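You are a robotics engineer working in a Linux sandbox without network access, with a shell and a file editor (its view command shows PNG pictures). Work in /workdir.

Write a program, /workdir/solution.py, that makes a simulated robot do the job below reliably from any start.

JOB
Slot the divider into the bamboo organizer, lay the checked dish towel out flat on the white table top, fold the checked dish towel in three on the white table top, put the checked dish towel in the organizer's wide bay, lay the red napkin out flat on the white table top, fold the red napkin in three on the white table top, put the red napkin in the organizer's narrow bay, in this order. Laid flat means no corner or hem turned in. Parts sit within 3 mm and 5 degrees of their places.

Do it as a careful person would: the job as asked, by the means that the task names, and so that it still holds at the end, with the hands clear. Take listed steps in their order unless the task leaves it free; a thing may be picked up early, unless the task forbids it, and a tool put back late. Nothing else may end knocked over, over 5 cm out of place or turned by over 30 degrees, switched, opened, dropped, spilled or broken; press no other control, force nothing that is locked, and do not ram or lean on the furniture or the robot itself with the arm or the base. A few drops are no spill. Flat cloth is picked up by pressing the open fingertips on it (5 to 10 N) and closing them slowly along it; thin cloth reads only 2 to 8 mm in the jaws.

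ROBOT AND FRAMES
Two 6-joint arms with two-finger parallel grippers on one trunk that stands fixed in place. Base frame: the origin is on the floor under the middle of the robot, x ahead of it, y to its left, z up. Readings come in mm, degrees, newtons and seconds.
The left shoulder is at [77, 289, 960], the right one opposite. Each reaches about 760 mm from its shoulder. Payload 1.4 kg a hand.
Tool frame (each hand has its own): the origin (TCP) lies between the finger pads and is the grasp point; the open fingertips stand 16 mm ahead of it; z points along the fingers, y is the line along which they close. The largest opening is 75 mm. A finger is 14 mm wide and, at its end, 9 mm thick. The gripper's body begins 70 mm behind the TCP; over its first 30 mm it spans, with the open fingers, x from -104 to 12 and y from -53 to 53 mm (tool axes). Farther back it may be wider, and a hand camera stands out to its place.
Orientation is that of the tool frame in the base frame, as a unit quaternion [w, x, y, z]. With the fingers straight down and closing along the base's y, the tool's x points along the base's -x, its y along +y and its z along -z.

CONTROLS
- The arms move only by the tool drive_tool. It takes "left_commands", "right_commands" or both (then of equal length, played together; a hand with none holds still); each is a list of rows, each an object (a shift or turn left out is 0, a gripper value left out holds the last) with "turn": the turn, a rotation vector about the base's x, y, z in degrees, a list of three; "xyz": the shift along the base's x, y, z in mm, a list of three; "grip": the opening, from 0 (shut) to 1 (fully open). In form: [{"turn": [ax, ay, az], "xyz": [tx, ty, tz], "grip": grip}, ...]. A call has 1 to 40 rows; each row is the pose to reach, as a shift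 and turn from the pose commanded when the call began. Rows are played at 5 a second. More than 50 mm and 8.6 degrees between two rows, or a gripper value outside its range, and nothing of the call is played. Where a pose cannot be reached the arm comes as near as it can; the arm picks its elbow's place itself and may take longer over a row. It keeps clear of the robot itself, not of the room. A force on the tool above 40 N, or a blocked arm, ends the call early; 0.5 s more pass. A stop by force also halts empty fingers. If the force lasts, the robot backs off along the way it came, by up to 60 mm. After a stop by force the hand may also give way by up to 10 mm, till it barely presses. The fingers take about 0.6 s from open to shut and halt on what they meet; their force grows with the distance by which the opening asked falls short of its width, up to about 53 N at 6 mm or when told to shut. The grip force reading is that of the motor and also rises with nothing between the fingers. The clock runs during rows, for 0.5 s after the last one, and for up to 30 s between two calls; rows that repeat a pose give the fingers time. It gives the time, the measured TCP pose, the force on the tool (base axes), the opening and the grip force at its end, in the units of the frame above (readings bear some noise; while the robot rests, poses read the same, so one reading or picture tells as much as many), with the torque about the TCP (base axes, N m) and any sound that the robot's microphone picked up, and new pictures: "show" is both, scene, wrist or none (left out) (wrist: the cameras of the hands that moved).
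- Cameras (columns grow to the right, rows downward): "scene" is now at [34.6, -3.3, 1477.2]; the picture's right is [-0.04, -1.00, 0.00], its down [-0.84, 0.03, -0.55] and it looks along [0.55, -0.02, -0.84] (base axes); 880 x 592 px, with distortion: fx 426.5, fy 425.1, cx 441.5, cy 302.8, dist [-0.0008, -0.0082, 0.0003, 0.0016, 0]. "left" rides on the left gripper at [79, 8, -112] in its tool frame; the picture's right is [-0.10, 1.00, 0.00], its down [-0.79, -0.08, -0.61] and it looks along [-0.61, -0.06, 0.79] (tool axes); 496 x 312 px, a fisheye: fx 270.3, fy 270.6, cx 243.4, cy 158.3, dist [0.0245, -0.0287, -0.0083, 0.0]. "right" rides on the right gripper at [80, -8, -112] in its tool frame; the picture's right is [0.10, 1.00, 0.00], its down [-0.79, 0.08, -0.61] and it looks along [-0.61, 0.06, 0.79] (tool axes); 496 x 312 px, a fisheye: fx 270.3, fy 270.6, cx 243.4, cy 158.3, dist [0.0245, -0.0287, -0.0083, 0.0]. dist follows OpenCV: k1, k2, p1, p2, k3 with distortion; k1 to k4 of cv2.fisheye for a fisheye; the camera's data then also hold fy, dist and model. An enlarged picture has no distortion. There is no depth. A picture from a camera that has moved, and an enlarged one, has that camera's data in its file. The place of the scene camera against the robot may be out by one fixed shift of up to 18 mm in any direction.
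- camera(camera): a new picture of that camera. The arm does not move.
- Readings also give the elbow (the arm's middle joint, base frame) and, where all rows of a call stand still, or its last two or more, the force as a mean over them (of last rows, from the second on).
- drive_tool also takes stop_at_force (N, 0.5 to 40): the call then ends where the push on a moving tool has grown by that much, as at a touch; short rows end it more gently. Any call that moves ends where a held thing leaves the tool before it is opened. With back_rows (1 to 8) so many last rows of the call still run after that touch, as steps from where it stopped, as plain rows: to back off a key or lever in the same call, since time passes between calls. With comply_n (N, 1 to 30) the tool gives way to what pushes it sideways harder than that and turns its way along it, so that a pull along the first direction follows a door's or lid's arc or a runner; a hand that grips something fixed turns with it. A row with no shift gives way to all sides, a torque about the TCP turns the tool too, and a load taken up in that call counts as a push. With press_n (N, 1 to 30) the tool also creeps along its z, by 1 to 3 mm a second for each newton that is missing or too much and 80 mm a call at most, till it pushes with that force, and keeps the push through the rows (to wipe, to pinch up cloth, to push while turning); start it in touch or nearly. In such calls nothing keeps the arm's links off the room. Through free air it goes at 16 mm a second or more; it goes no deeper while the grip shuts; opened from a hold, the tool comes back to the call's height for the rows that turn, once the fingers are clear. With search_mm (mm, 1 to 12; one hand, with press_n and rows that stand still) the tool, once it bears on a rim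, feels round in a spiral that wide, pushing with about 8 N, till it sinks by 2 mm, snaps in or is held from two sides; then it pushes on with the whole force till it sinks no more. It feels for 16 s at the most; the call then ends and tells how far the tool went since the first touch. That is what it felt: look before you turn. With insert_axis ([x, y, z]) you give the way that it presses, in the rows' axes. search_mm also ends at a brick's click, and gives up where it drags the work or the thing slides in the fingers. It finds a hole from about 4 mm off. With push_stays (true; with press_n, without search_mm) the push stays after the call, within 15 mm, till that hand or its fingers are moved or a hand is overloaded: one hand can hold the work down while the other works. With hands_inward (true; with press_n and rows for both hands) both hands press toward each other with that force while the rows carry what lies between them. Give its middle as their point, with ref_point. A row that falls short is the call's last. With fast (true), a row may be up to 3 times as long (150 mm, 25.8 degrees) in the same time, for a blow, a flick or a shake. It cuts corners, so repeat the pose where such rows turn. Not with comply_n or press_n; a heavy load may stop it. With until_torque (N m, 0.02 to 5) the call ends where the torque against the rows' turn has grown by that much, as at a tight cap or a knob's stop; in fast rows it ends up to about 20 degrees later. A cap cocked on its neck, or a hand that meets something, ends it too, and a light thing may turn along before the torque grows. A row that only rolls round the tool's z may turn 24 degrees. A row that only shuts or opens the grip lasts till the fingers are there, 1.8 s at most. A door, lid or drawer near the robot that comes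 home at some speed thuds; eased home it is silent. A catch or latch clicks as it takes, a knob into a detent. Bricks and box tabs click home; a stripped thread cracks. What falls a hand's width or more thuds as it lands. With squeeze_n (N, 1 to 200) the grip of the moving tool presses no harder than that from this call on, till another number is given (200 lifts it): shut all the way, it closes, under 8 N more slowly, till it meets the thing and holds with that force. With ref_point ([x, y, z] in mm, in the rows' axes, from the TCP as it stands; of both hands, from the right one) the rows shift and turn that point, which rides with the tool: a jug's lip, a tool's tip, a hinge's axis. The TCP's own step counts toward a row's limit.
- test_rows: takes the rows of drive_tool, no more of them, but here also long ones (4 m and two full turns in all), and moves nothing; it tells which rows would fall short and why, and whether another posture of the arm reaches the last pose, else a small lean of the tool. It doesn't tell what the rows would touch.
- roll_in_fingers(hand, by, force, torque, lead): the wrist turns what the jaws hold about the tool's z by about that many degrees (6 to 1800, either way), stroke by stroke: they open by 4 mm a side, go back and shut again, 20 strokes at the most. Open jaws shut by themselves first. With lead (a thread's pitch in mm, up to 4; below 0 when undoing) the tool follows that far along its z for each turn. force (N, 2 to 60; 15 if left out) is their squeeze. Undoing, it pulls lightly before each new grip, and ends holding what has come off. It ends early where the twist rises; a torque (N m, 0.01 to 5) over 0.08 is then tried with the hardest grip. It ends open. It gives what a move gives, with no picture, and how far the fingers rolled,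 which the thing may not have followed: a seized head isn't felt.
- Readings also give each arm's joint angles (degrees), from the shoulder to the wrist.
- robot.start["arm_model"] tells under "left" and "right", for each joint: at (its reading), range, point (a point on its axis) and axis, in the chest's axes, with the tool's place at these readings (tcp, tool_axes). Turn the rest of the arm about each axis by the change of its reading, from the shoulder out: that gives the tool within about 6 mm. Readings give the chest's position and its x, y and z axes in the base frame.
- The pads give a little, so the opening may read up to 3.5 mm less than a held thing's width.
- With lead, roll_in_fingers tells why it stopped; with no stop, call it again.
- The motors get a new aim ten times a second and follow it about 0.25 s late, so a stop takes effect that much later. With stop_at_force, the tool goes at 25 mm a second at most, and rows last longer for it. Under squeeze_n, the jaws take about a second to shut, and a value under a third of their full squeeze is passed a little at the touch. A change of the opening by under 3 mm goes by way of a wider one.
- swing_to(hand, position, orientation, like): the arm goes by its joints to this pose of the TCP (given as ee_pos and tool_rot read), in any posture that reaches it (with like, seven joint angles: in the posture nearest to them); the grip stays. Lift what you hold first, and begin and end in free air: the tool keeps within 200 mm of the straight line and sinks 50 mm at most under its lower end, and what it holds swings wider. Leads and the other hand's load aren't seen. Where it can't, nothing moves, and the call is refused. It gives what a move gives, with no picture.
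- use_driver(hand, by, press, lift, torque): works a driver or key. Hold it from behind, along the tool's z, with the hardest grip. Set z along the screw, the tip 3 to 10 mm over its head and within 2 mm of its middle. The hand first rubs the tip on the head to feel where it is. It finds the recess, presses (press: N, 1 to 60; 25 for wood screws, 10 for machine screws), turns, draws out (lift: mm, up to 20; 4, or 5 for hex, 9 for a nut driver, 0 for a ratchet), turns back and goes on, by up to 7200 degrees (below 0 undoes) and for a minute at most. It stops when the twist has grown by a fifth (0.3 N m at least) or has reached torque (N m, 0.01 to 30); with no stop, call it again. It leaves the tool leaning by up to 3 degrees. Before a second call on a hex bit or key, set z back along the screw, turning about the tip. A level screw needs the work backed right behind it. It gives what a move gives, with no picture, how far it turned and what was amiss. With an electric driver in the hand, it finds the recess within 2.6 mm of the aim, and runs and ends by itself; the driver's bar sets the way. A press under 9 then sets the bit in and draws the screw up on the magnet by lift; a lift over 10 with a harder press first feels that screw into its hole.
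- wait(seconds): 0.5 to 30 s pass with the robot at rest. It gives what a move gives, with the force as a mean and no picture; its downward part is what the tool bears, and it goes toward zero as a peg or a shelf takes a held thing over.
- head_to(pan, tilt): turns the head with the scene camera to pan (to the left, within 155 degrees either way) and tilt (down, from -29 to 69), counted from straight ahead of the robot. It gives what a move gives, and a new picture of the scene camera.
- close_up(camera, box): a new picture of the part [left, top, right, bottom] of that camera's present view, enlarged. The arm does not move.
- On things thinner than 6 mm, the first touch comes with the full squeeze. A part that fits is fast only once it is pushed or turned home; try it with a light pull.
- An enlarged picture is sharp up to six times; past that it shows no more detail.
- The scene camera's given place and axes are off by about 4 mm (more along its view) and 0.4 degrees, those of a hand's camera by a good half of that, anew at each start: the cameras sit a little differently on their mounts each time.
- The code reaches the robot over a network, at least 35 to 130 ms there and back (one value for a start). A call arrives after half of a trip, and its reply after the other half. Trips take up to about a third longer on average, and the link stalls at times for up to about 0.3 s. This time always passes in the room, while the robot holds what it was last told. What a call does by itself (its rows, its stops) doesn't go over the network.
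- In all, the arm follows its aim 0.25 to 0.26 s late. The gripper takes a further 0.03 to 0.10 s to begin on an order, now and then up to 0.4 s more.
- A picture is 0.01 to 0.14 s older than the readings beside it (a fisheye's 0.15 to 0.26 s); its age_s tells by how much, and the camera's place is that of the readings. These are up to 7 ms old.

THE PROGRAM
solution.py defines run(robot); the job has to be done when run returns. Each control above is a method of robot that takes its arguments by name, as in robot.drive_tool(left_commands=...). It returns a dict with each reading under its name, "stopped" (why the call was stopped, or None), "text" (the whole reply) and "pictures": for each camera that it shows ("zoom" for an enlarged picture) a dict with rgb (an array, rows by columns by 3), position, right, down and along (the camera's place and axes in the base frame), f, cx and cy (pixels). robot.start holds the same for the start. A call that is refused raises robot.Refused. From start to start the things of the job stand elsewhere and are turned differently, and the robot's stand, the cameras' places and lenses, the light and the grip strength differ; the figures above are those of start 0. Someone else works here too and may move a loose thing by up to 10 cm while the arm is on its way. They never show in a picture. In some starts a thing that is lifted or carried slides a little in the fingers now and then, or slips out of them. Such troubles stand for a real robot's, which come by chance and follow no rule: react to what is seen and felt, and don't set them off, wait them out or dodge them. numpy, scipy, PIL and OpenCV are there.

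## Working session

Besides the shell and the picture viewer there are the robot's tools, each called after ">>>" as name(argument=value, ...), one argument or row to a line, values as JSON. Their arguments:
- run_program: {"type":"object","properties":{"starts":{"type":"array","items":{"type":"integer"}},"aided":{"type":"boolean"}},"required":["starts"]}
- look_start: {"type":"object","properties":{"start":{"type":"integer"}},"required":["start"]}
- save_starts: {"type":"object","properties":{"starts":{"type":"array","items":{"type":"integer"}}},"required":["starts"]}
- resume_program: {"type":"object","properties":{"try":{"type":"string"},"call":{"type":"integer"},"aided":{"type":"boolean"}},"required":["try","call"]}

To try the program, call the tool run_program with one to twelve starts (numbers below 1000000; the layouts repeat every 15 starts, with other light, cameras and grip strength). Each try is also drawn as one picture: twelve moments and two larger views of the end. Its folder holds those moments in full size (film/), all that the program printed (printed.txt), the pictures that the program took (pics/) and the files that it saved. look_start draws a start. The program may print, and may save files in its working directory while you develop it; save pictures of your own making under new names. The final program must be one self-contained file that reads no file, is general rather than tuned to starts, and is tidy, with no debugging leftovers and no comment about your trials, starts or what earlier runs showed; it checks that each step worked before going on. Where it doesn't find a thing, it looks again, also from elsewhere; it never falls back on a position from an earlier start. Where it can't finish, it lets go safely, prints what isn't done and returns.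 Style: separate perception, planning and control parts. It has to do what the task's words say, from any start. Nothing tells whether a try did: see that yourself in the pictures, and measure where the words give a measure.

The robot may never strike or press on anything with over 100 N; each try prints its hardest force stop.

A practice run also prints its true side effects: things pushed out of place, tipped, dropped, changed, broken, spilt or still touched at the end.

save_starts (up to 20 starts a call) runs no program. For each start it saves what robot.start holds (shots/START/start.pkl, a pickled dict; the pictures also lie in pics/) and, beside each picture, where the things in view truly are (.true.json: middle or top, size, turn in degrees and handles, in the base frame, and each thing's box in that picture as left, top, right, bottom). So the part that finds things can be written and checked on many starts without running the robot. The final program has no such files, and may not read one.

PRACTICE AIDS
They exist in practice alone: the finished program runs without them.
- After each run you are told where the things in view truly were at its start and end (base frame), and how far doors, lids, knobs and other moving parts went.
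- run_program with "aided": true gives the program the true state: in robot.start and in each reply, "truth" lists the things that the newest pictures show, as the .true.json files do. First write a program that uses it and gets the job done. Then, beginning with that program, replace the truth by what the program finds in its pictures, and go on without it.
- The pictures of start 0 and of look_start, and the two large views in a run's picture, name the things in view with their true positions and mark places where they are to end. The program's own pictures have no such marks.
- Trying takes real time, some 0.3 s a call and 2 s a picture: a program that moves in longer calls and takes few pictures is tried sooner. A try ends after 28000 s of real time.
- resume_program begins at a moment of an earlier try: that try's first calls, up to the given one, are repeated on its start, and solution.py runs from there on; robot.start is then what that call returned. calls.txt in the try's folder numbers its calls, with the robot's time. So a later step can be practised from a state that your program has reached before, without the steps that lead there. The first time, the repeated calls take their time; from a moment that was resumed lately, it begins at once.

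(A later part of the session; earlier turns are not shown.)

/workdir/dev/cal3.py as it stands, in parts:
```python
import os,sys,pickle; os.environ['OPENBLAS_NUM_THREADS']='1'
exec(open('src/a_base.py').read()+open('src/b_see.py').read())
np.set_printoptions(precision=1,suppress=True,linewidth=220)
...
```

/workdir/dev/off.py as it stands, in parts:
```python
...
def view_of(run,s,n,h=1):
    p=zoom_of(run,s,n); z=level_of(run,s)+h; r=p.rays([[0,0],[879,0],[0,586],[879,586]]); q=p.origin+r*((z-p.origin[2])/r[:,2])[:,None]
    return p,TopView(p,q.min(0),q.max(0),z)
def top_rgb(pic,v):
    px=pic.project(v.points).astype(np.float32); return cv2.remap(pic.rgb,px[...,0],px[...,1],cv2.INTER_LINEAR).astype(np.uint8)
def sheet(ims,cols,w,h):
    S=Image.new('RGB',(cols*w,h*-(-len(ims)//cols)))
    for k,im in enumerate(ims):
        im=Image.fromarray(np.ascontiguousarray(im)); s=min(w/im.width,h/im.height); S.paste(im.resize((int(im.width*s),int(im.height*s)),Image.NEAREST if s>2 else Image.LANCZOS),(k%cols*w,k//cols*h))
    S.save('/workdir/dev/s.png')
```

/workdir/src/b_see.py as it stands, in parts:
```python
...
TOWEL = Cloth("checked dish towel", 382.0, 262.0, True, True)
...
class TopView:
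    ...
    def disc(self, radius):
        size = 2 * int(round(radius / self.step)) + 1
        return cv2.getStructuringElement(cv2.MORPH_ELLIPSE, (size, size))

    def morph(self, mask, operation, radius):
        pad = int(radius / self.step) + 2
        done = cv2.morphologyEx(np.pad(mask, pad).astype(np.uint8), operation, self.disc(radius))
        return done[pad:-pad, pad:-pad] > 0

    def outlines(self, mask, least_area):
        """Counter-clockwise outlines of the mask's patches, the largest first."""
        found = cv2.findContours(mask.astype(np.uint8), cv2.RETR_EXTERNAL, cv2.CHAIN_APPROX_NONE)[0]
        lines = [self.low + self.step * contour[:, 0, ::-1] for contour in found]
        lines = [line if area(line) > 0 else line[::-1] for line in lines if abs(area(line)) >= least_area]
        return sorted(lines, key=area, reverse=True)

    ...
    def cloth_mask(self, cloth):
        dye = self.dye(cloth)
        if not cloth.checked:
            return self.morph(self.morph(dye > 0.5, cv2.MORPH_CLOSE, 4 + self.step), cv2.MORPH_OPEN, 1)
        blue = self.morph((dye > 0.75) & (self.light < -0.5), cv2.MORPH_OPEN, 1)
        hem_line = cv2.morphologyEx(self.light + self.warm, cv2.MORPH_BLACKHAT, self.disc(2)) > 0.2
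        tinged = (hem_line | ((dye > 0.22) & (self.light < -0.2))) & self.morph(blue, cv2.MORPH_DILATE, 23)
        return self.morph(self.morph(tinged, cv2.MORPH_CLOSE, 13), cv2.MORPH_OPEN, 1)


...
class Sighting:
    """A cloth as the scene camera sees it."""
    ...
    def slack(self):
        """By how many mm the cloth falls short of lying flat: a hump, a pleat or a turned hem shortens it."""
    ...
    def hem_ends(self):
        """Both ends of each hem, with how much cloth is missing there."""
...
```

```bash
cd /workdir; cat src/f_div.py src/g_cloth.py dev/dbg.py dev/y2.py dev/off.py dev/mk.sh dev/lg.sh dev/sh.py dev/zc.py
```

```text
# ---------------------------------------------------------------------------------------------
# The job: getting ready and slotting the divider
# ---------------------------------------------------------------------------------------------

def calibrate(station, hand):
    """Learn an arm's errors from its camera's views of the organizer and a touch on the table."""
    arms, views = station.arms, []
    station.search(station.find_organizer)
    centre, spot = station.organizer.centre, station.free_spot([360, 130 * SIDE[hand] + 50])
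    if norm(centre - FOOT[hand]) < 600:
        stands = [(-155, 0, 250, 0, 8), (-35, 0, 160, 0, 0), (-90, 110, 170, -25, 0), (-10, 220, 130, -75, 0)]
    else:
        stands = [(-130, 340, 170, -60, 20), (0, 320, 130, -85, 20), (-5, 220, 130, -70, 30), (-90, 200, 190, -55, 35)]
    for x, y, height, yaw, pitch in stands:
        tip = at_height(centre[:2] + [x, y], station.level + height)
        arms.move({hand: [Pose(tip, pointing(yaw, pitch))]}, grips={hand: 0}, hold=1)
        views.append((arms.reading(hand), arms.hand_picture(hand)))
    fit_arm_errors(arms.errors[hand], views, [], station.organizer)
    down = Pose(at_height(spot, station.level), pointing(azimuth(hand, spot)))
    arms.move({hand: [down.shifted(UP * 130), down.shifted(UP * 22)]}, [FAST, CARRY])
    arms.touch_down([hand], 7)
    fit_arm_errors(arms.errors[hand], views, [arms.reading(hand)], station.organizer)
    arms.shift({hand: UP * 15})


def take_divider(station):
    """Grip the divider's top edge and lift it out of its rest; gives it as carried."""
    arms = station.arms
    divider, station.rest = station.search(station.find_divider)
    grasp = plan_divider_grasp(divider)
    if grasp is None:
        raise Setback("the divider is out of reach")
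    back = -grasp.open_pose.rot[:, 2]
    hover = grasp.open_pose.shifted(25 * (back + UP))
    arms.move({"right": [hover.shifted(70 * UP + 40 * back), hover]}, [FAST, CARRY], {"right": 46}, hold=2)
    for _ in range(2):
        arms.move({"right": [grasp.open_pose]}, SLOW, hold=1)
    closing = [arms.aim("right", grasp.open_pose.toward(grasp.shut_pose, share)) for share in np.arange(1, 7) / 6]
    arms.play({"right": closing}, {"right": [42, 38, 34, 30, 26, 22]})
    held, upward = grasp.shut_pose, grasp.divider.rot[:, 2]
    for _ in range(4):
        arms.move({"right": [held]}, SLOW, hold=2)
        arms.stand(["right"], 5, {"right": [17, 12, 6, 0, 0]})
        log('closed', arms.opening("right"), (arms.pose("right").tip - held.tip) @ grasp.divider.rot)
        if arms.opening("right") > 11:
            held = held.shifted(5 * upward)
        elif arms.opening("right") > 4 and (arms.pose("right").tip - held.tip) @ upward < 4:
            break
        arms.stand(["right"], 2, {"right": 22})
    else:
        raise Setback("the fingers do not shut well on the divider")
    arms.move({"right": [held.shifted(UP * 30), held.shifted(UP * 100)]}, [25, CARRY])
    if not 4 < arms.opening("right") < 11:
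        raise Setback("the divider is not in the hand")
    return Carried(held, grasp.divider)


def bring(arms, carried, boxes, speed, hold=0):
    arms.move({"right": [carried.pose(box) for box in boxes]}, speed, hold=hold)


def true_up(station, carried):
    """Level the carried divider on the organizer's floor, then look how it sits in the hand over the slot."""
    arms, seat = station.arms, station.seat()
    slantwise = seat.moved([0, -station.slot * SLOT_OFFSET, 0], yaw=40)
    bring(arms, carried, [slantwise.moved(UP * height) for height in (110, 12)], CARRY, hold=1)
    arms.touch_down(["right"], 6)
    touching = arms.pose("right").shifted(UP * PRESS_GIVE)
    carried = Carried(touching, slantwise.moved(slantwise.offset(carried.box(touching)) * [1, 1, 0]))
    bring(arms, carried, [slantwise.moved(UP * (RIM + 25))], CARRY)
    bring(arms, carried, [seat.moved(UP * (RIM + height)) for height in (20, 12)], [CARRY, SLOW], hold=2)
    arms.call("wait", seconds=0.5)
    expected = carried.box(arms.pose("right"))
    seen, agreeing = station.measure_divider(expected, 20)
    if agreeing < 100:
        raise Setback("the divider is not seen in the hand")
    return Carried(arms.pose("right"), expected.moved(expected.offset(seen) * [1, 0.3, 0] + [1.5, 0, 0]))


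def ease_in(station, carried):
    """Lead the divider's near end into the slot, then let the far end follow; tells whether it reached the floor."""
    arms, seat = station.arms, station.seat()
    for _ in range(2):
        bring(arms, carried, [leading_end(seat, 13, -6.5)], SLOW, hold=1)
    bring(arms, carried, [leading_end(seat, 1, 5.5), leading_end(seat, -5, 8)], 15, hold=2)
    ahead = seat.offset(carried.box(arms.pose("right")))[0]
    bring(arms, carried, [seat.moved([ahead + 0.5, 0, RIM - 12], pitch=-1), seat.moved([ahead + 1, 0, 8])], 20)
    for press in (6, 11, 16):
        arms.touch_down(["right"], press)
        offset = seat.offset(carried.box(arms.pose("right")))
        if offset[2] < 0.5:
            return abs(offset[1]) < 4.5
    return False


def slot_divider(station):
    """Take the divider from its rest and seat it in the organizer's slot."""
    arms, carried = station.arms, take_divider(station)
    for _ in range(4):
        carried = true_up(station, carried)
        if ease_in(station, carried):
            break
        arms.shift({"right": UP * (RIM + 30)}, 25)
    else:
        raise Setback("the divider does not go into the slot")
    arms.stand(["right"], 2, {"right": 30})
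    arms.shift({"right": UP * 50}, 80)
    station.search(station.find_organizer)
    station.find_rest()


# ---------------------------------------------------------------------------------------------
# The job: flattening, folding and stowing a cloth
# ---------------------------------------------------------------------------------------------

def pinch_up(station, sighting, pinches, thickness=0.0, least=0.45):
    """Pinch the cloth with each hand; a hand that holds less than `least` lets go and tries again."""
    arms, level = station.arms, station.level + thickness / 2
    for hand in pinches:
        arms.errors[hand].trim[:] = 0
    arms.approach({hand: pinch.pose(level + 22) for hand, pinch in pinches.items()},
                  {hand: pinch.width for hand, pinch in pinches.items()})
    for hand, pinch in pinches.items():
        shift, likeness = match_views(sighting, arms.hand_picture(hand), arms.pose(hand), arms.opening(hand),
                                      pinch.spot, station.level + thickness + 1)
        log('match', hand, shift, likeness)
        if likeness > 0.6:
            arms.errors[hand].trim[:2] = -shift
    for roll, press in ((0, 7), (-1.5, 9), (1.5, 9), (0, 12)):
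        arms.move({hand: [pinch.pose(level + height, roll - pinch.scoop) for height in (10, 4)]
                   for hand, pinch in pinches.items()}, [60, SLOW])
        arms.gather(pinches, press + thickness / 4)
        log('pinched', {hand: arms.opening(hand) for hand in pinches})
        pinches = {hand: pinch for hand, pinch in pinches.items() if arms.opening(hand) < least}
        if not pinches:
            return
        arms.smooth_out(pinches)
    raise Setback(f"the fingers do not get hold of the {sighting.cloth.name}")


def air_corner(station, sighting, aired):
    """Lift the cloth beside a corner, so that what is turned in falls open, and lay it back with the corner trailing."""
    arms, pinch = station.arms, plan_airing(sighting, aired, station.level, station.obstacles)
    if pinch is None:
        raise Setback(f"no corner of the {sighting.cloth.name} is within reach")
    log('air', pinch.hand, pinch.spot - D['off'][:2], pinch.yaw, pinch.pitch, [round(e.missing) for e in sighting.hem_ends()])
    pinch_up(station, sighting, {pinch.hand: pinch})
    H = (60, 90, 120)[START % 3]

    def through(*places):
        return {pinch.hand: [pinch.pose(station.level + up).shifted(at_height(-out * pinch.inward, 0)) for out, up in places]}

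    arms.move(through((0, H)), 90, hold=3)
    zoom(station, 'air', (300, 50), (520, 330))
    arms.move(through((25, 45), (0, 8)), 60)
    arms.smooth_out({pinch.hand: pinch})


def flatten(station, cloth):
    """Draw the corners out, and air those that stay short, till the cloth lies flat in its place; gives it as last seen."""
    aired, slid_from = [0] * 8, None
    for attempt in range(10):
        sighting, home = station.search(station.find_cloth, cloth), station.home(cloth)
        if sighting.slack() < 5 + attempt / 4 and norm(sighting.sheet.corners() - home.corners()).max() < 25:
            return sighting
        if slid_from and 0.9 < sighting.cover < slid_from.cover + 0.015 and sighting.slack() > 6:
            air_corner(station, sighting, aired)
            slid_from = None
            continue
        ways = plan_slides(sighting, home, station.level, station.obstacles)
        if ways is None:
            raise Setback(f"the {cloth.name} is out of reach")
        log('slide', {hand: (way[0].tip[:2] - D['off'][:2], way[-1].tip[:2] - D['off'][:2]) for hand, way in ways.items()})
        station.arms.slide(ways)
        slid_from = sighting
    raise Setback(f"the {cloth.name} does not lie flat")


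def fold_in_three(station, sighting):
    """Lift the flat cloth by the crease after its left third and lay that on the right hem."""
    arms, sheet = station.arms, sighting.sheet
    pinches = plan_crease_hold(sighting, station.level, station.obstacles)
    if pinches is None:
        raise Setback(f"the hands cannot reach both ends of the {sighting.cloth.name}'s crease")
    pinch_up(station, sighting, pinches)
    middle = np.mean([pinch.spot for pinch in pinches.values()], axis=0)

    def through(places):
        return leant_apart({hand: [pinch.pose(station.level + up).shifted(
            at_height(left * sheet.across + 2 * unit(pinch.spot - middle), 0)) for left, up in places]
            for hand, pinch in pinches.items()})

    arc = fold_arc(sheet.span / 3)
    arms.move(through(arc[:3]), 90, hold=3)
    arms.move(through(arc[3:]), 90)
    arms.stand(SIDE, 2, {hand: 20 for hand in SIDE})
    arms.move(through(arc[-1] + np.array([(-30, 0), (-34, 35)])), 60)


def stow(station, sighting):
    """Take the folded strip by its near end and lay it into its bay."""
    arms, bay = station.arms, station.bay(sighting.cloth)
    pinch = plan_scoop(sighting, station.level, station.obstacles, station.front)
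    if pinch is None:
        raise Setback(f"the folded {sighting.cloth.name} is out of reach")
    pinch_up(station, sighting, {"right": pinch}, thickness=8, least=4.5)
    rising, turning, laying = stowing_ways(arms.pose("right"), sighting.sheet, bay, station.level)
    arms.move({"right": rising}, 100, hold=2)
    zoom(station, 'hang', (300, -300), (700, 200))
    arms.move({"right": turning}, 100, hold=3)
    zoom(station, 'over', (300, -480), (700, -150))
    arms.move({"right": laying}, 80)
    arms.smooth_out({"right": replace(pinch, inward=-bay.ahead, width=52)})
    arms.shift({"right": UP * 40}, 60)


# ---- dev hooks
import os,time,pickle,traceback
from PIL import Image
np.set_printoptions(precision=1,suppress=True,linewidth=220)
START=int(re.search(r'start(\d+)',os.getcwd()).group(1)) if re.search(r'start(\d+)',os.getcwd()) else 0
D=dict(n=0,t=0,t0=time.time(),k=0,truth={},off=np.zeros(3))
def log(*a):
    with open('log.txt','a') as f: print(f"[{D['n']} t={D['t']:.0f}]",*[round(float(x),2) if isinstance(x,(float,np.floating)) else str(x).replace("array","").replace("np.float64","") for x in a],file=f)
_call=Arms.call
def call(self,control,**a):
    r=_call(self,control,**a); D['n']+=1; D['t']=self.state['time']; D['arms']=self
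    for t in r.get('truth',[]) or []: D['truth'][t['name']]=t
    if control=='drive_tool':
        for l in r['text'].split('\n'):
            if not any(k in l for k in ('time:','_ee_pos','_tool_rot','wrist_force','ft_torque','_opening','finger_force','joint angles','_elbow','chest','head pan','mean force','joints allow','stops so far','truth','picture','as was asked')): log('   !',l[:170])
    return r
Arms.call=call
_si=Setback.__init__
def _init(self,*a): Exception.__init__(self,*a); log('SETBACK',*a)
Setback.__init__=_init
def truth(name):
    for k,t in D['truth'].items():
        if name in k: return t
def save(tag,im):
    D['k']+=1; Image.fromarray(np.ascontiguousarray(im)).save(f"d{D['k']:03d}_{D['n']}_{tag}.jpg",quality=88)
def top_rgb(pic,v):
    px=pic.project(v.points).astype(np.float32); return cv2.remap(pic.rgb,px[...,0],px[...,1],cv2.INTER_LINEAR).astype(np.uint8)[::-1,::-1].copy()
def draw(pic,s,marks=()):
    v=s.view; im=top_rgb(pic,v); H,W=im.shape[:2]; P=lambda p:(int(round(W-1-(p[1]-v.low[1]))),int(round(H-1-(p[0]-v.low[0]))))
    for p in s.line[::4]: cv2.circle(im,P(p),0,(0,255,0),-1)
    for c in s.corners:
        cv2.circle(im,P(c.point),3,(255,0,255),1); cv2.putText(im,f'{c.flaw:.1f}',P(c.point+c.outward*14+[0,10]),0,0.4,(255,0,0),1)
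    return im
def over(pic,boxes,tag):
    im=pic.rgb.astype(np.uint8).copy()
    for b in boxes:
        c=b.corners()
        for i,j in Box.EDGES:
            for p in pic.project(np.linspace(c[i],c[j],2+int(norm(c[i]-c[j])/6))): cv2.circle(im,(int(round(p[0])),int(round(p[1]))),0,(0,255,0),-1)
    save(tag,im)
_find=Station.find_cloth
def find_cloth(self,cloth,*a):
    s=_find(self,cloth,*a); save('look'+cloth.name[0],draw(self.picture,s)); t=truth(cloth.name); h=s.sheet; o=D['off'][:2]
    log('look',cloth.name[:3],'cover',s.cover,'c',h.centre-o,np.array([h.depth,h.span]),'yaw',h.yaw,'slack',s.slack(),'fold',s.fold_error(),'| true',*([np.array(t['corners']).astype(int).tolist(),t['top_z']] if t else [])); return s
Station.find_cloth=find_cloth
_survey=Station.survey
def survey(self):
    _survey(self); t=truth('bamboo org'); D['off']=self.organizer.centre-(t['centre'] if t else [485,-322,762])-[0,0,0.5]; log('survey',D['off'],self.slot,self.front-D['off'][0])
Station.survey=survey
_fd=fit_divider
def fit_divider(picture,guess,gate):
    b,ag=_fd(picture,guess,gate); over(picture,[b],'div'); t=truth('divider') or {}
    log('divider fit',(b.centre-guess.centre),ag,'meas',b.centre-D['off'],b.yaw,np.degrees(b.rot[2,0]),'true',t.get('centre'),t.get('yaw'),t.get('foot_top_z')); return b,ag
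_fa=fit_arm_errors
def fit_arm_errors(e,v,t,o):
    _fa(e,v,t,o)
    if t: log('cal',e.hand,e.values)
def tlog(S,tag):
    S.overview(); log(tag,*[(np.array(t['centre'],int),int(t['yaw']),t['tilt'],np.array(t['foot_top_z'],int)) for t in (truth('divider'),truth('slotted') if tag[:4] in 'open clos lift' else truth('bamboo org')) if t],S.arms.force('right'),S.arms.opening('right'))
def snap(arms,hand,tag):
    save(tag+hand[0],arms.call('camera',camera=hand)['pictures'][hand]['rgb'][20:230,90:400])
def zoom(S,tag,lo=(300,-150),hi=(620,280)):
    S.overview(); save(tag,S.close_up([[x+D['off'][0],y+D['off'][1],S.level] for x in (lo[0],hi[0]) for y in (lo[1],hi[1])]).rgb.astype(np.uint8)[::2,::2])
def guarded(f):
    def run(robot):
        try: f(robot)
        except Exception: log(traceback.format_exc()[-900:]); print('EXC')
        log('end real',time.time()-D['t0'])
    return run
def keep(S,name='state'):
    pickle.dump(dict(n=D['n'],off=D['off'],plain={k:getattr(S,k) for k in('gaze','level','front','slot')},boxes={k:vars(getattr(S,k)) for k in('organizer','rest') if getattr(S,k)},err={h:vars(e) for h,e in S.arms.errors.items()}),open(name+'.pkl','wb')); log('keep',name)
def restore(robot,f):
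    S=Station(robot); d=pickle.load(open(f,'rb')); vars(S).update(d['plain']); vars(S).update({k:Box(**v) for k,v in d['boxes'].items()}); D['off']=d['off']
    for h,e in d['err'].items(): vars(S.arms.errors[h]).update(e)
    return S
def variant():
    import fcntl
    with open('/workdir/dev/queue.txt','r+') as f:
        fcntl.flock(f,fcntl.LOCK_EX); L=f.read().strip().split('\n'); f.seek(0); f.truncate(); f.write('\n'.join(L[1:]))
    log(L[0]); return eval('dict('+L[0]+')')
@guarded
def run(robot):
    S=Station(robot); A=S.arms; S.search(S.survey); calibrate(S,'right'); slot_divider(S); tlog(S,'slotted'); calibrate(S,'left'); keep(S,'s0')
    for cloth in (TOWEL,NAPKIN):
        seen=flatten(S,cloth); keep(S,'flat'+cloth.name[0]); fold_in_three(S,seen); seen=S.search(S.find_cloth,cloth,6); keep(S,'fold'+cloth.name[0])
        stow(S,seen); A.park(); zoom(S,'done',(320,-480),(680,-160)); log(truth(cloth.name)); keep(S,'in'+cloth.name[0])
import glob,json,os,pickle
from PIL import Image
src=''.join(open(f'/workdir/src/{n}').read() for n in sorted(os.listdir('/workdir/src')) if n[0] in 'abc' and n.endswith('.py')); exec(src)
np.set_printoptions(precision=1,suppress=True,linewidth=220)
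def load(f):
    d=json.load(open(f.replace('.png','.json'))); d['rgb']=np.array(Image.open(f).convert('RGB')); return Picture(d)
def zoom_of(run,s,n):
    d=f'/workdir/runs/{run}_start{s}'; zs=[int(l.split()[0]) for l in open(d+'/calls.txt') if l.strip().endswith('close_up')]
    return load(sorted(glob.glob(d+'/pics/*zoom.png'))[zs.index(n)])
def level_of(run,s):
    for l in open(f'/workdir/runs/{run}_start{s}/log.txt'):
        if 'survey' in l: return 740+float(l.split('[')[2].split(']')[0].split()[2])
def looks(run,s,tag='lookc'):
    return [int(f.split('_')[-2]) for f in sorted(glob.glob(f'/workdir/runs/{run}_start{s}/d*{tag}.jpg'))]
def view_of(run,s,n,h=1):
    p=zoom_of(run,s,n); z=level_of(run,s)+h; r=p.rays([[0,0],[879,0],[0,586],[879,586]]); q=p.origin+r*((z-p.origin[2])/r[:,2])[:,None]
    return p,TopView(p,q.min(0),q.max(0),z)
def top_rgb(pic,v):
    px=pic.project(v.points).astype(np.float32); return cv2.remap(pic.rgb,px[...,0],px[...,1],cv2.INTER_LINEAR).astype(np.uint8)
def sheet(ims,cols,w,h):
    S=Image.new('RGB',(cols*w,h*-(-len(ims)//cols)))
    for k,im in enumerate(ims):
        im=Image.fromarray(np.ascontiguousarray(im)); s=min(w/im.width,h/im.height); S.paste(im.resize((int(im.width*s),int(im.height*s)),Image.NEAREST if s>2 else Image.LANCZOS),(k%cols*w,k//cols*h))
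    S.save('/workdir/dev/s.png')
#!/bin/bash
# solution.py = src parts + the given dev files
cd /workdir; cat src/[a-z]_*.py > solution.py; for f in "$@"; do cat dev/$f >> solution.py; done; python3 -m py_compile solution.py && date
#!/bin/bash
# lg.sh run regex [starts]
r=$1; x=$2; shift 2; cd /workdir/runs
for d in ${@:-$(ls -d ${r}_start* | sed 's/.*start//' | sort -n)}; do echo "== $d"; grep -v '^\s' ${r}_start$d/log.txt | grep -E "$x" | sed 's/(\[ *485 -322 *762\]), 0, 0, (\[740 785\])/O/; s/(\[/[/g; s/\])/]/g; s/  */ /g' | cut -c1-${W:-175}; done
import sys,glob,os,re
from PIL import Image, ImageDraw
# sh.py run regex cols cellw cellh [starts]  -> one row group per start
run,rx,cols,w,h=sys.argv[1],sys.argv[2],*map(int,sys.argv[3:6]); starts=sys.argv[6:]
dirs=[f'/workdir/runs/{run}_start{s}' for s in starts] or sorted(glob.glob(f'/workdir/runs/{run}_start*'),key=lambda d:int(d.split('start')[1]))
cells=[]
for d in dirs:
    fs=[f for f in sorted(glob.glob(d+'/d*.jpg')) if re.search(rx,os.path.basename(f))]
    a,b=(os.environ.get('R','0:999').split(':')); fs=fs[int(a):int(b) if b else None]
    cells+=fs+([None]*(-len(fs)%cols) if not os.environ.get('PACK') else [])
S=Image.new('RGB',(cols*w,h*((len(cells)+cols-1)//cols))); D=ImageDraw.Draw(S)
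for k,f in enumerate(cells):
    if not f: continue
    im=Image.open(f); s=min(w/im.width,h/im.height); S.paste(im.resize((int(im.width*s),int(im.height*s)),Image.LANCZOS),(k%cols*w,k//cols*h))
    t=f.split('start')[1].split('/')[0]+' '+os.path.basename(f)[5:-4]; D.rectangle([k%cols*w,k//cols*h,k%cols*w+6*len(t),k//cols*h+11],fill=0); D.text((k%cols*w+1,k//cols*h),t,fill=(0,255,0))
S.save('/workdir/dev/s.png'); print(S.size)
import sys,glob,re,json,os
import numpy as np
from PIL import Image, ImageDraw
# zc.py run box(l,t,r,b fractions) cols w  start:lookindex ...   -> crops of the program's zoom pictures that belong to 'look' images
run=sys.argv[1]; box=list(map(float,sys.argv[2].split(','))); cols,w=int(sys.argv[3]),int(sys.argv[4]); cells=[]
for a in sys.argv[5:]:
    s,ns=a.split(':'); d=f'/workdir/runs/{run}_start{s}'
    calls=[l.split() for l in open(d+'/calls.txt') if l[0].isdigit()]; zs=[int(c[0]) for c in calls if c[-1]=='close_up']; fs=sorted(glob.glob(d+'/pics/*zoom.png'))
    for n in ns.split(','):
        im=Image.open(fs[zs.index(int(n))]); W,H=im.size; cells.append((f'{s}:{n}',im.crop((box[0]*W,box[1]*H,box[2]*W,box[3]*H))))
h=int(w*cells[0][1].height/cells[0][1].width); S=Image.new('RGB',(cols*w,h*-(-len(cells)//cols))); D=ImageDraw.Draw(S)
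for k,(t,im) in enumerate(cells): S.paste(im.resize((w,h),Image.LANCZOS),(k%cols*w,k//cols*h)); D.text((k%cols*w+2,k//cols*h),t,fill=(0,255,0))
S.save('/workdir/dev/s.png')
```

```bash
cd /workdir; cat dev/t32.py; ls runs | tail -12; python3 dev/sh.py 035 'look|air|hang|over|done' 8 220 190 3; W=230 dev/lg.sh 035 'look|keep|slide|SETB|air|pinched' 3
```

```text
exec(open('/workdir/dev/off.py').read())
A=[]
for run,s in [('032',s) for s in (13,101,202,404,606,808,1010,1111)]+[('035',s) for s in (0,1,2,3,4,48)]:
  for h,sg in (('right',1),('left',-1)):
    d=f'/workdir/runs/{run}_start{s}'; out=[]
    for f in sorted(glob.glob(d+f'/pics/*_{h}.png'))[1:5]:
        p=load(f); p.origin=np.array([80 if sg>0 else 79,-8*sg,-112.]); p.axes=np.array([[0.10*sg,1.00,0.00],[-0.79,0.08*sg,-0.61],[-0.61,0.06*sg,0.79]]); 
        u,_,vt=np.linalg.svd(p.axes); p.axes=u@vt
        out.append(camera_slip(p,Pose(np.array([0,0,16.]),np.eye(3))))
    if out: print(s,h[0],np.median(out,0),np.ptp(out,axis=0).max().round(1),end=' | '); A.append(np.median(out,0))
print(np.mean(A,0),np.std(A,0))
ims=[]
for s,n in ((0,144),(4,134),(4,159),(2,128),(2,138),(4,126)):
    p,v=view_of('035',s,n); m=v.cloth_mask(TOWEL); S=Sighting(TOWEL,v,v.outlines(m,1500)[0]); im=top_rgb(p,v)
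    for q in (S.line-v.low).round().astype(int): im[q[0],q[1]]=(0,255,0)
    ims.append(im[::-1,::-1])
sheet(ims,3,600,420)
033_start2
033_start3
034_start18
034_start3
034_start33
034_start48
035_start0
035_start1
035_start2
035_start3
035_start4
035_start48
(1760, 570)
== 3
[72 t=106] keep s0
[75 t=109] look che cover 0.29 c [477.9 38.7] [127.2 190.9] yaw 18.37 slack inf fold 138.76 | true [[371, 108, 741], [403, -46, 741], [545, -16, 748], [517, 165, 743]] 799.0
[75 t=109] slide {'left': ([396.7, 110.7], [330.7, 237.8]), 'right': ([422.8, -30. ], [ 330.7, -120.2])}
[83 t=125] look che cover 0.75 c [420.4 47. ] [214.3 334. ] yaw 0.76 slack inf fold 204.69 | true [[311, 239, 741], [314, -127, 741], [560, -112, 741], [509, 197, 745]] 778.0
[83 t=125] slide {'left': ([487.9, 188.7], [568.7, 237.8]), 'right': ([541.3, -96.2], [ 568.7, -120.2])}
[92 t=142] look che cover 0.98 c [452.9 61. ] [261.1 376.2] yaw 0.39 slack 15.03 fold 246.85 | true [[324, 240, 747], [320, -127, 741], [585, -132, 741], [583, 251, 745]] 758.0
[92 t=142] slide {'left': ([341.9, 226. ], [330.7, 237.8]), 'right': ([ 338. , -109.1], [ 330.7, -120.2])}
[101 t=158] look che cover 0.98 c [450.2 61.5] [262.5 375.3] yaw 0.8 slack 16.44 fold 245.92 | true [[319, 241, 743], [318, -127, 741], [584, -129, 741], [580, 253, 745]] 759.0
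[101 t=158] air left [332.2 183.9] 0.8 26.0 [-6, 15, -4, -5, -6, -5, 5, 22]
[108 t=175] pinched {'left': 2.9}
[118 t=193] look che cover 0.86 c [430.3 93.4] [261. 336.] yaw -7.04 slack inf fold 206.63 | true [[269, -45, 738], [528, -101, 741], [559, 273, 745], [323, 241, 741]] 769.0
[118 t=193] slide {'left': ([546.7, 254.9], [568.7, 237.8]), 'right': ([289.6, -31.1], [ 330.7, -120.2])}
[127 t=210] look che cover 1.0 c [444.8 64.3] [263.4 380.3] yaw -0.65 slack 17.65 fold 250.92 | true [[318, 239, 757], [306, -124, 741], [573, -129, 741], [580, 258, 745]] 760.0
[127 t=210] slide {'left': ([340.5, 227.9], [330.7, 237.8]), 'right': ([ 324.8, -108.2], [ 330.7, -120.2])}
[135 t=224] look che cover 1.0 c [444.6 65.2] [263.7 378.3] yaw -0.45 slack 16.89 fold 249.0 | true [[318, 245, 745], [306, -122, 741], [572, -128, 741], [578, 259, 745]] 759.0
[135 t=224] air left [329.7 189.1] -0.45 26.0 [-5, 13, 0, -5, -6, -8, 10, 26]
[142 t=242] pinched {'left': 2.8}
[152 t=254] look che cover 0.87 c [426.6 96.4] [262.3 336.9] yaw -9.79 slack inf fold 207.55 | true [[258, -34, 729], [514, -102, 741], [560, 276, 745], [328, 247, 741]] 776.0
[152 t=254] slide {'left': ([549.3, 256.4], [568.7, 237.8]), 'right': ([277.6, -22.1], [ 330.7, -120.2])}
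[161 t=271] look che cover 1.01 c [444.4 65.3] [262.8 384.3] yaw -1.35 slack 6.14 fold 254.97 | true [[316, 256, 741], [305, -124, 741], [571, -130, 741], [580, 257, 745]] 745.0
[161 t=271] keep flatc
[169 t=294] pinched {'left': 2.7, 'right': 2.7}
[176 t=308] look che cover 0.35 c [442.1 -19.9] [269.2 130. ] yaw -2.45 slack 263.36 fold 8.25 | true [[305, -80, 743], [573, -92, 757], [579, 40, 745], [314, 48, 746]] 757.0
[176 t=308] keep foldc
[183 t=321] pinched {'right': 7.4}
[197 t=349] keep inc
[199 t=349] look red cover 0.28 c [480.5 347.1] [111.1 128. ] yaw 26.2 slack inf fold 135.9 | true [[414, 399, 741], [418, 287, 741], [566, 295, 741], [516, 414, 753]] 804.0
[199 t=349] slide {'left': ([542.7, 298.7], [549.7, -15.9])}
[207 t=367] look red cover 0.94 c [504.7 123.3] [235.4 236.1] yaw -26.27 slack 12.88 fold 153.11 | true [[351, 75, 741], [564, -43, 741], [657, 174, 741], [455, 288, 741]] 750.0
[207 t=367] slide {'left': ([461.5, 263.2], [330.7, 203.1]), 'right': ([372.1, 81.5], [330.7, -15.9])}
[215 t=384] look red cover 0.95 c [435. 92.8] [236.2 237.6] yaw -1.16 slack 11.62 fold 154.62 | true [[313, -16, 741], [558, -31, 741], [554, 202, 741], [321, 223, 741]] 747.0
[215 t=384] air left [540.2 149.2] -1.16 26.0 [6, 7, -4, 1, 11, 11, 5, -5]
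[222 t=402] pinched {'left': 2.0}
[233 t=417] look red cover 0.8 c [450.3 122.8] [229.1 205. ] yaw 10.97 slack inf fold 122.03 | true [[330, 235, 741], [361, -1, 741], [599, 61, 741], [562, 208, 741]] 768.0
[233 t=417] slide {'left': ([344.5, 216.4], [330.7, 203.1]), 'right': ([576.2, 70.4], [549.7, -15.9])}
[242 t=435] look red cover 0.97 c [449.1 100. ] [238.7 239.8] yaw 1.78 slack 6.86 fold 156.76 | true [[322, 221, 741], [333, -15, 741], [577, -20, 741], [564, 222, 741]] 747.0
[242 t=435] slide {'left': ([549.8, 206.8], [549.7, 203.1]), 'right': ([351. , -1.6], [330.7, -15.9])}
[250 t=450] look red cover 1.01 c [442.5 95.6] [243.3 243.8] yaw 0.87 slack 1.58 fold 160.84 | true [[319, 219, 741], [321, -28, 741], [569, -26, 741], [563, 219, 741]] 743.0
[250 t=450] keep flatr
[258 t=464] pinched {'left': 1.9, 'right': 1.8}
[265 t=476] look red cover 0.47 c [427.9 28.5] [193.5 108.8] yaw 22.23 slack inf fold 53.52 | true [[314, 70, 741], [383, -78, 741], [583, 47, 741], [551, 98, 745]] 770.0
[265 t=476] keep foldr
[272 t=490] pinched {'right': 2.7}
[279 t=500] pinched {'right': 2.5}
[282 t=505] SETBACK a hand did not arrive
[282 t=505] (truth(cloth.name)); keep(S,'in'+cloth.name[0]
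```

View /workdir/dev/s.png

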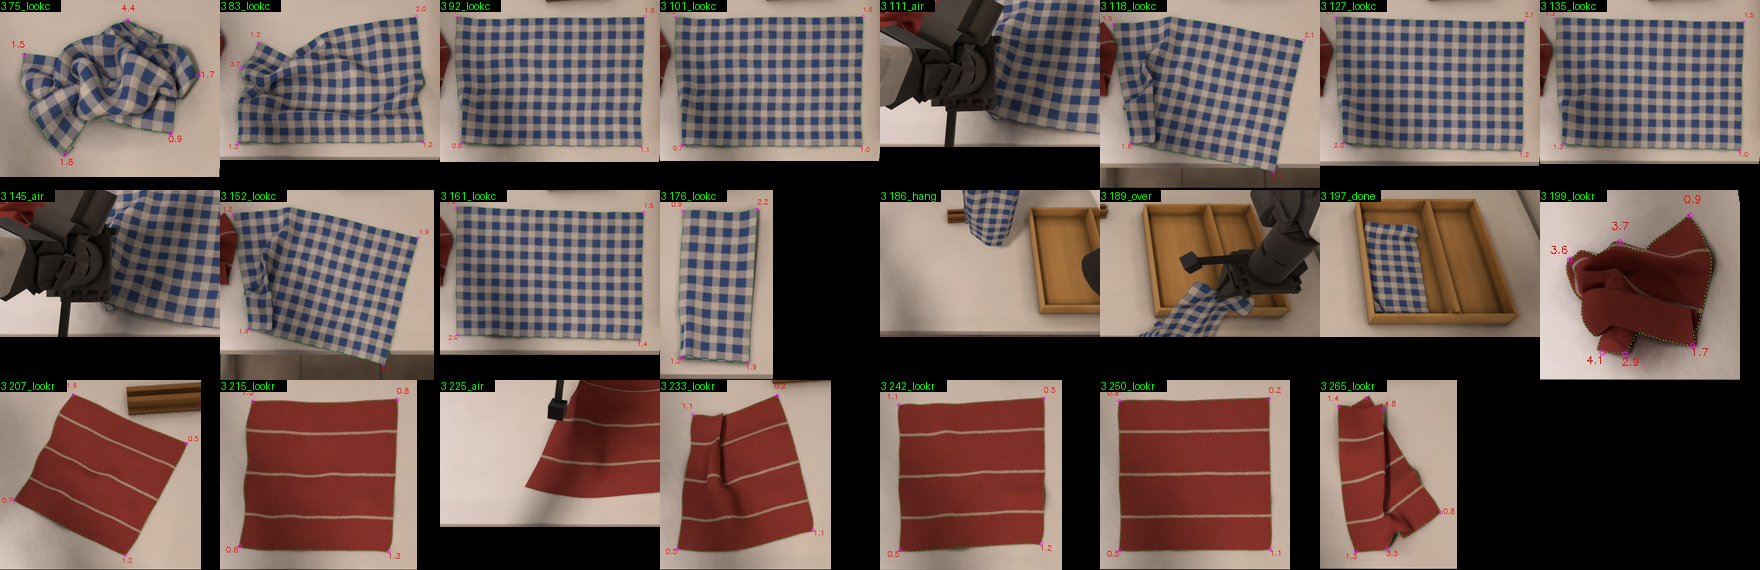

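```bash
cd /workdir; ls -t dev/*.py | head -50 | tr '\n' ' '; echo; cat dev/x7.py | cut -c1-260 | head -50; echo ----; cat dev/x9.py | cut -c1-260 | head -40; ls runs | sed 's/_.*//' | uniq -c | tr '\n' ' '; ls runs/035_start3/film
```

```text
dev/t32.py dev/t31.py dev/t30.py dev/off.py dev/zc.py dev/y3.py dev/y2.py dev/y1.py dev/dbg.py dev/t20.py dev/t22.py dev/t21.py dev/t14.py dev/pl.py dev/x12.py dev/t13.py dev/x11.py dev/x10.py dev/x7.py dev/t12.py dev/t10.py dev/x9.py dev/x3.py dev/t11.py dev/x8.py dev/x6.py dev/an3.py dev/x5.py dev/an2.py dev/cal7.py dev/an1.py dev/x4.py dev/cal6.py dev/t9.py dev/cal5.py dev/cal4.py dev/t8.py dev/x2.py dev/cal3.py dev/t7.py dev/sh.py dev/x1.py dev/t6.py dev/cal2.py dev/cal.py dev/e7.py dev/t5.py dev/t4.py dev/t3.py dev/e6.py 
GR=dict(scoop=dict(a=10.6,b=10.6,skew=45,w=44,an=1,roll=-1),edge=dict(a=17,b=11,skew=0,w=46,an=1,roll=-1),pleat=dict(a=33,b=12,skew=0,w=50,an=1,roll=-1),
        pleat2=dict(a=45,b=12,skew=0,w=56,an=0,roll=0),pleat3=dict(a=38,b=9,skew=0,w=56,an=0.5,roll=-0.5),cross=dict(a=10,b=10,skew=-45,w=40,an=0,roll=0))
def edge_options(S,h,point,along,side,k,least=24):
    k=GR[k]; spot=point+along*k['a']+side*k['b']; o=[]; sg=np.sign(leftward(along)@side)
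    for sk in (-15,0,15):
        for p in pinch_options(h,spot,heading(bearing(along)+sg*k['skew']+sk),S.level,[S.organizer],least,0,width=k['w']):
            p.cost+=(sk/15)**2*0.3-((p.pitch-18)/25)**2+((p.pitch-31)/15)**2; p.along=along; o.append(p)
    return sorted(o,key=lambda p:p.cost)
def take_edge(S,seen,C,k):
    O={}
    for h in SIDE:
        p,e=C[h]; e=sorted(e,key=lambda v:v[1]*SIDE[h]); O[h]=edge_options(S,h,p,e[0],e[1],k)
        for g in O[h]: g.air=wrap(g.yaw-SIDE[h]*90-bearing(g.along))
        O[h]=[g for g in O[h] if abs(g.air)<85]
    cost,G=best_pair(O,S.level)
    if G is None:
        g=O['left'][0]; aside=Pose(at_height(g.spot,S.level+14),pointing(g.air,20,-25))
        o=[r for r in O['right'] if arm_gap({'left':aside,'right':r.pose(S.level+10)})>15]
        if not o: raise Setback('no pair')
        G={'left':g,'right':o[0]}; log('take seq',k,{h:(round(g.yaw),round(g.air),g.pitch) for h,g in G.items()})
        if not grasp2(S,seen,{'left':g},{'left':dict(GR[k],k=k)}): raise Setback('pinch')
        S.arms.move({'left':[aside]},CARRY)
        if not grasp2(S,seen,{'right':o[0]},{'right':dict(GR[k],k=k)}): raise Setback('pinch')
        return G
    log('take',k,cost,{h:(round(g.yaw),round(g.air),g.pitch) for h,g in G.items()})
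    if not grasp2(S,seen,G,{h:dict(GR[k],k=k) for h in SIDE}): raise Setback('pinch')
    return G
def lay3(S,G,k,back,predrag=0,yc=62,full=384,hang=256,near=306,drag=15):
    A=S.arms; K=GR[k]; full-=2*K['a']; s=max(min(span(A),full-30),205); yaws={h:G[h].air for h in SIDE}
    Q=lambda x,z,s,p=20: pair(S,x,yc,z,s,yaws,p)
    up=Q(430,120,s); A.move(path({h:Pose(up[h].tip,A.pose(h).rot) for h in SIDE},Q(420,hang+30,s)),150)
    while s<full+10:
        s=min(s+35,full-56) if s<full-57 else s+8
        A.move(path(Q(420,hang+30,s)),SLOW,hold=1); pull=A.force('right')[1]-A.force('left')[1]
        if pull>7: break
    log(f'   span {s:.0f} {span(A):.0f} pull {pull:.1f}')
    save('hang',S.overview().rgb.astype(np.uint8)[60:400,190:700]); s=span(A)-5; b=K['b']; far=near+260
    if predrag or not back:
        A.move(path(Q(280,hang-10,s),Q(280,hang/2,s)),150,hold=1)
        A.move(path(Q(380,45,s,28),Q(far-b-25,18,s,30),Q(far-b,8,s,30)),[CARRY,CARRY,50])
    if back:
        A.move(path(Q(far+drag-60,hang-40,s),Q(far+drag,hang+12,s)),130,hold=4)
        A.move(path(Q(far+drag-12,hang-22,s),Q(near+b+50,45,s,28),Q(near+b+12,14,s,30),Q(near+b,8,s,30)),[60,CARRY,80,50])
    unpinch(S,{h:K['w']+4 for h in SIDE},inward={h:np.array([0.3 if back else -0.3,-SIDE[h]]) for h in SIDE},an={h:1 if K['skew']>=0 else 0 for h in SIDE})
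    A.park(SIDE,S.level+120)
def ridge(S,seen,sh,across,way,V):
    A=S.arms; w=V.get('w',56); b=V.get('b',13); best=np.inf,None
    for near in SIDE:
        O={}
        for h in SIDE:
----
@guarded
def run(robot):
    V=variant(); S=restore(robot,f"/workdir/runs/{V['st']}/state.pkl"); A=S.arms; A.call('wait',seconds=0.5); keep(S)
    seen=S.find_cloth(TOWEL); sh=Sheet(seen.line); log('sheet',sh.centre-S.off,sh.yaw,sh.depth,sh.span)
    if V.get('Z'):
        ridge(S,seen,sh,64,[(10,15),(30,25),(10,75),(-50,100),(-100,95),(-150,60),(-180,25),(-190,16)],V); seen=S.find_cloth(TOWEL)
    else:
        ridge(S,seen,sh,64,[(-10,40),(-50,95),(-100,118),(-85,95),(-10,30),(10,12)],V); seen=S.find_cloth(TOWEL); sh=Sheet(seen.line); log('sheet',sh.centre-S.off,sh.yaw,sh.depth,sh.span)
        ridge(S,seen,sh,-sh.span/2+122,[(15,40),(55,90),(100,110),(88,90),(25,35),(5,15)],V); seen=S.find_cloth(TOWEL)
    stow2(S,seen,V)
      1 002       1 003       1 004       1 005       1 006       1 007       1 008       3 009       8 010       3 011       7 012       8 013       8 014      10 015       1 016       8 017      12 018      12 019       2 020       1 021       1 022       1 023       1 024       1 025      12 026       4 027       6 028      12 029       8 030       8 031       8 032       4 033       4 034       6 035 00_0s.png
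01_34s.png
02_64s.png
03_100s.png
04_142s.png
05_193s.png
06_267s.png
07_326s.png
08_349s.png
09_404s.png
10_450s.png
11_505s.png
```

```bash
cd /workdir; python3 - <<'E'
import re
p='src/b_see.py'; s=open(p).read()
s=s.replace("""        hem_line = cv2.morphologyEx(self.light + self.warm, cv2.MORPH_BLACKHAT, self.disc(2)) > 0.2
""","""        hem_line = cv2.morphologyEx(self.light + self.warm, cv2.MORPH_BLACKHAT, self.disc(2)) > 0.2
        hem_line &= ~self.morph(self.morph(self.warm > 0.35, cv2.MORPH_OPEN, 2), cv2.MORPH_DILATE, 9)
""")
open(p,'w').write(s)
E
cat > dev/t33.py <<'E'
exec(open('/workdir/dev/off.py').read())
ims=[]
for s,n in ((0,144),(4,134),(4,159),(2,128),(2,138),(4,126),(3,161),(3,176),(3,75)):
    p,v=view_of('035',s,n); m=v.cloth_mask(TOWEL); S=Sighting(TOWEL,v,v.outlines(m,1500)[0]); im=top_rgb(p,v)
    for q in (S.line-v.low).round().astype(int): im[q[0],q[1]]=(0,255,0)
    ims.append(im[::-1,::-1]); print(s,n,round(S.slack(),1),round(S.cover,3),[round(e.missing) for e in S.hem_ends()])
sheet(ims,3,520,350)
E
python3 dev/t33.py
```

```text
0 144 2.1 1.014 [-4, 0, -6, -6, -7, -1, -6, -1]
4 134 2.7 1.027 [-8, -9, -8, -6, -10, -4, -4, -3]
4 159 2.3 1.017 [-8, -7, -6, -4, -9, -6, -1, 2]
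2 128 inf 1.022 [-1, -6, -6, -5, -13, -9, -6, 1]
2 138 4.9 1.026 [-4, -7, -6, -7, -14, -6, -5, 3]
4 126 1.7 1.026 [-3, -7, -5, -6, -12, -5, -6, -3]
3 161 4.8 1.016 [-4, -5, -4, -4, -12, -7, -4, 2]
3 176 252.4 0.363 [-16, 257, -21, 242, -10, 245, -6, 262]
3 75 inf 0.293 [156, 159, 171, 205, 115, 146, 114, 142]
```

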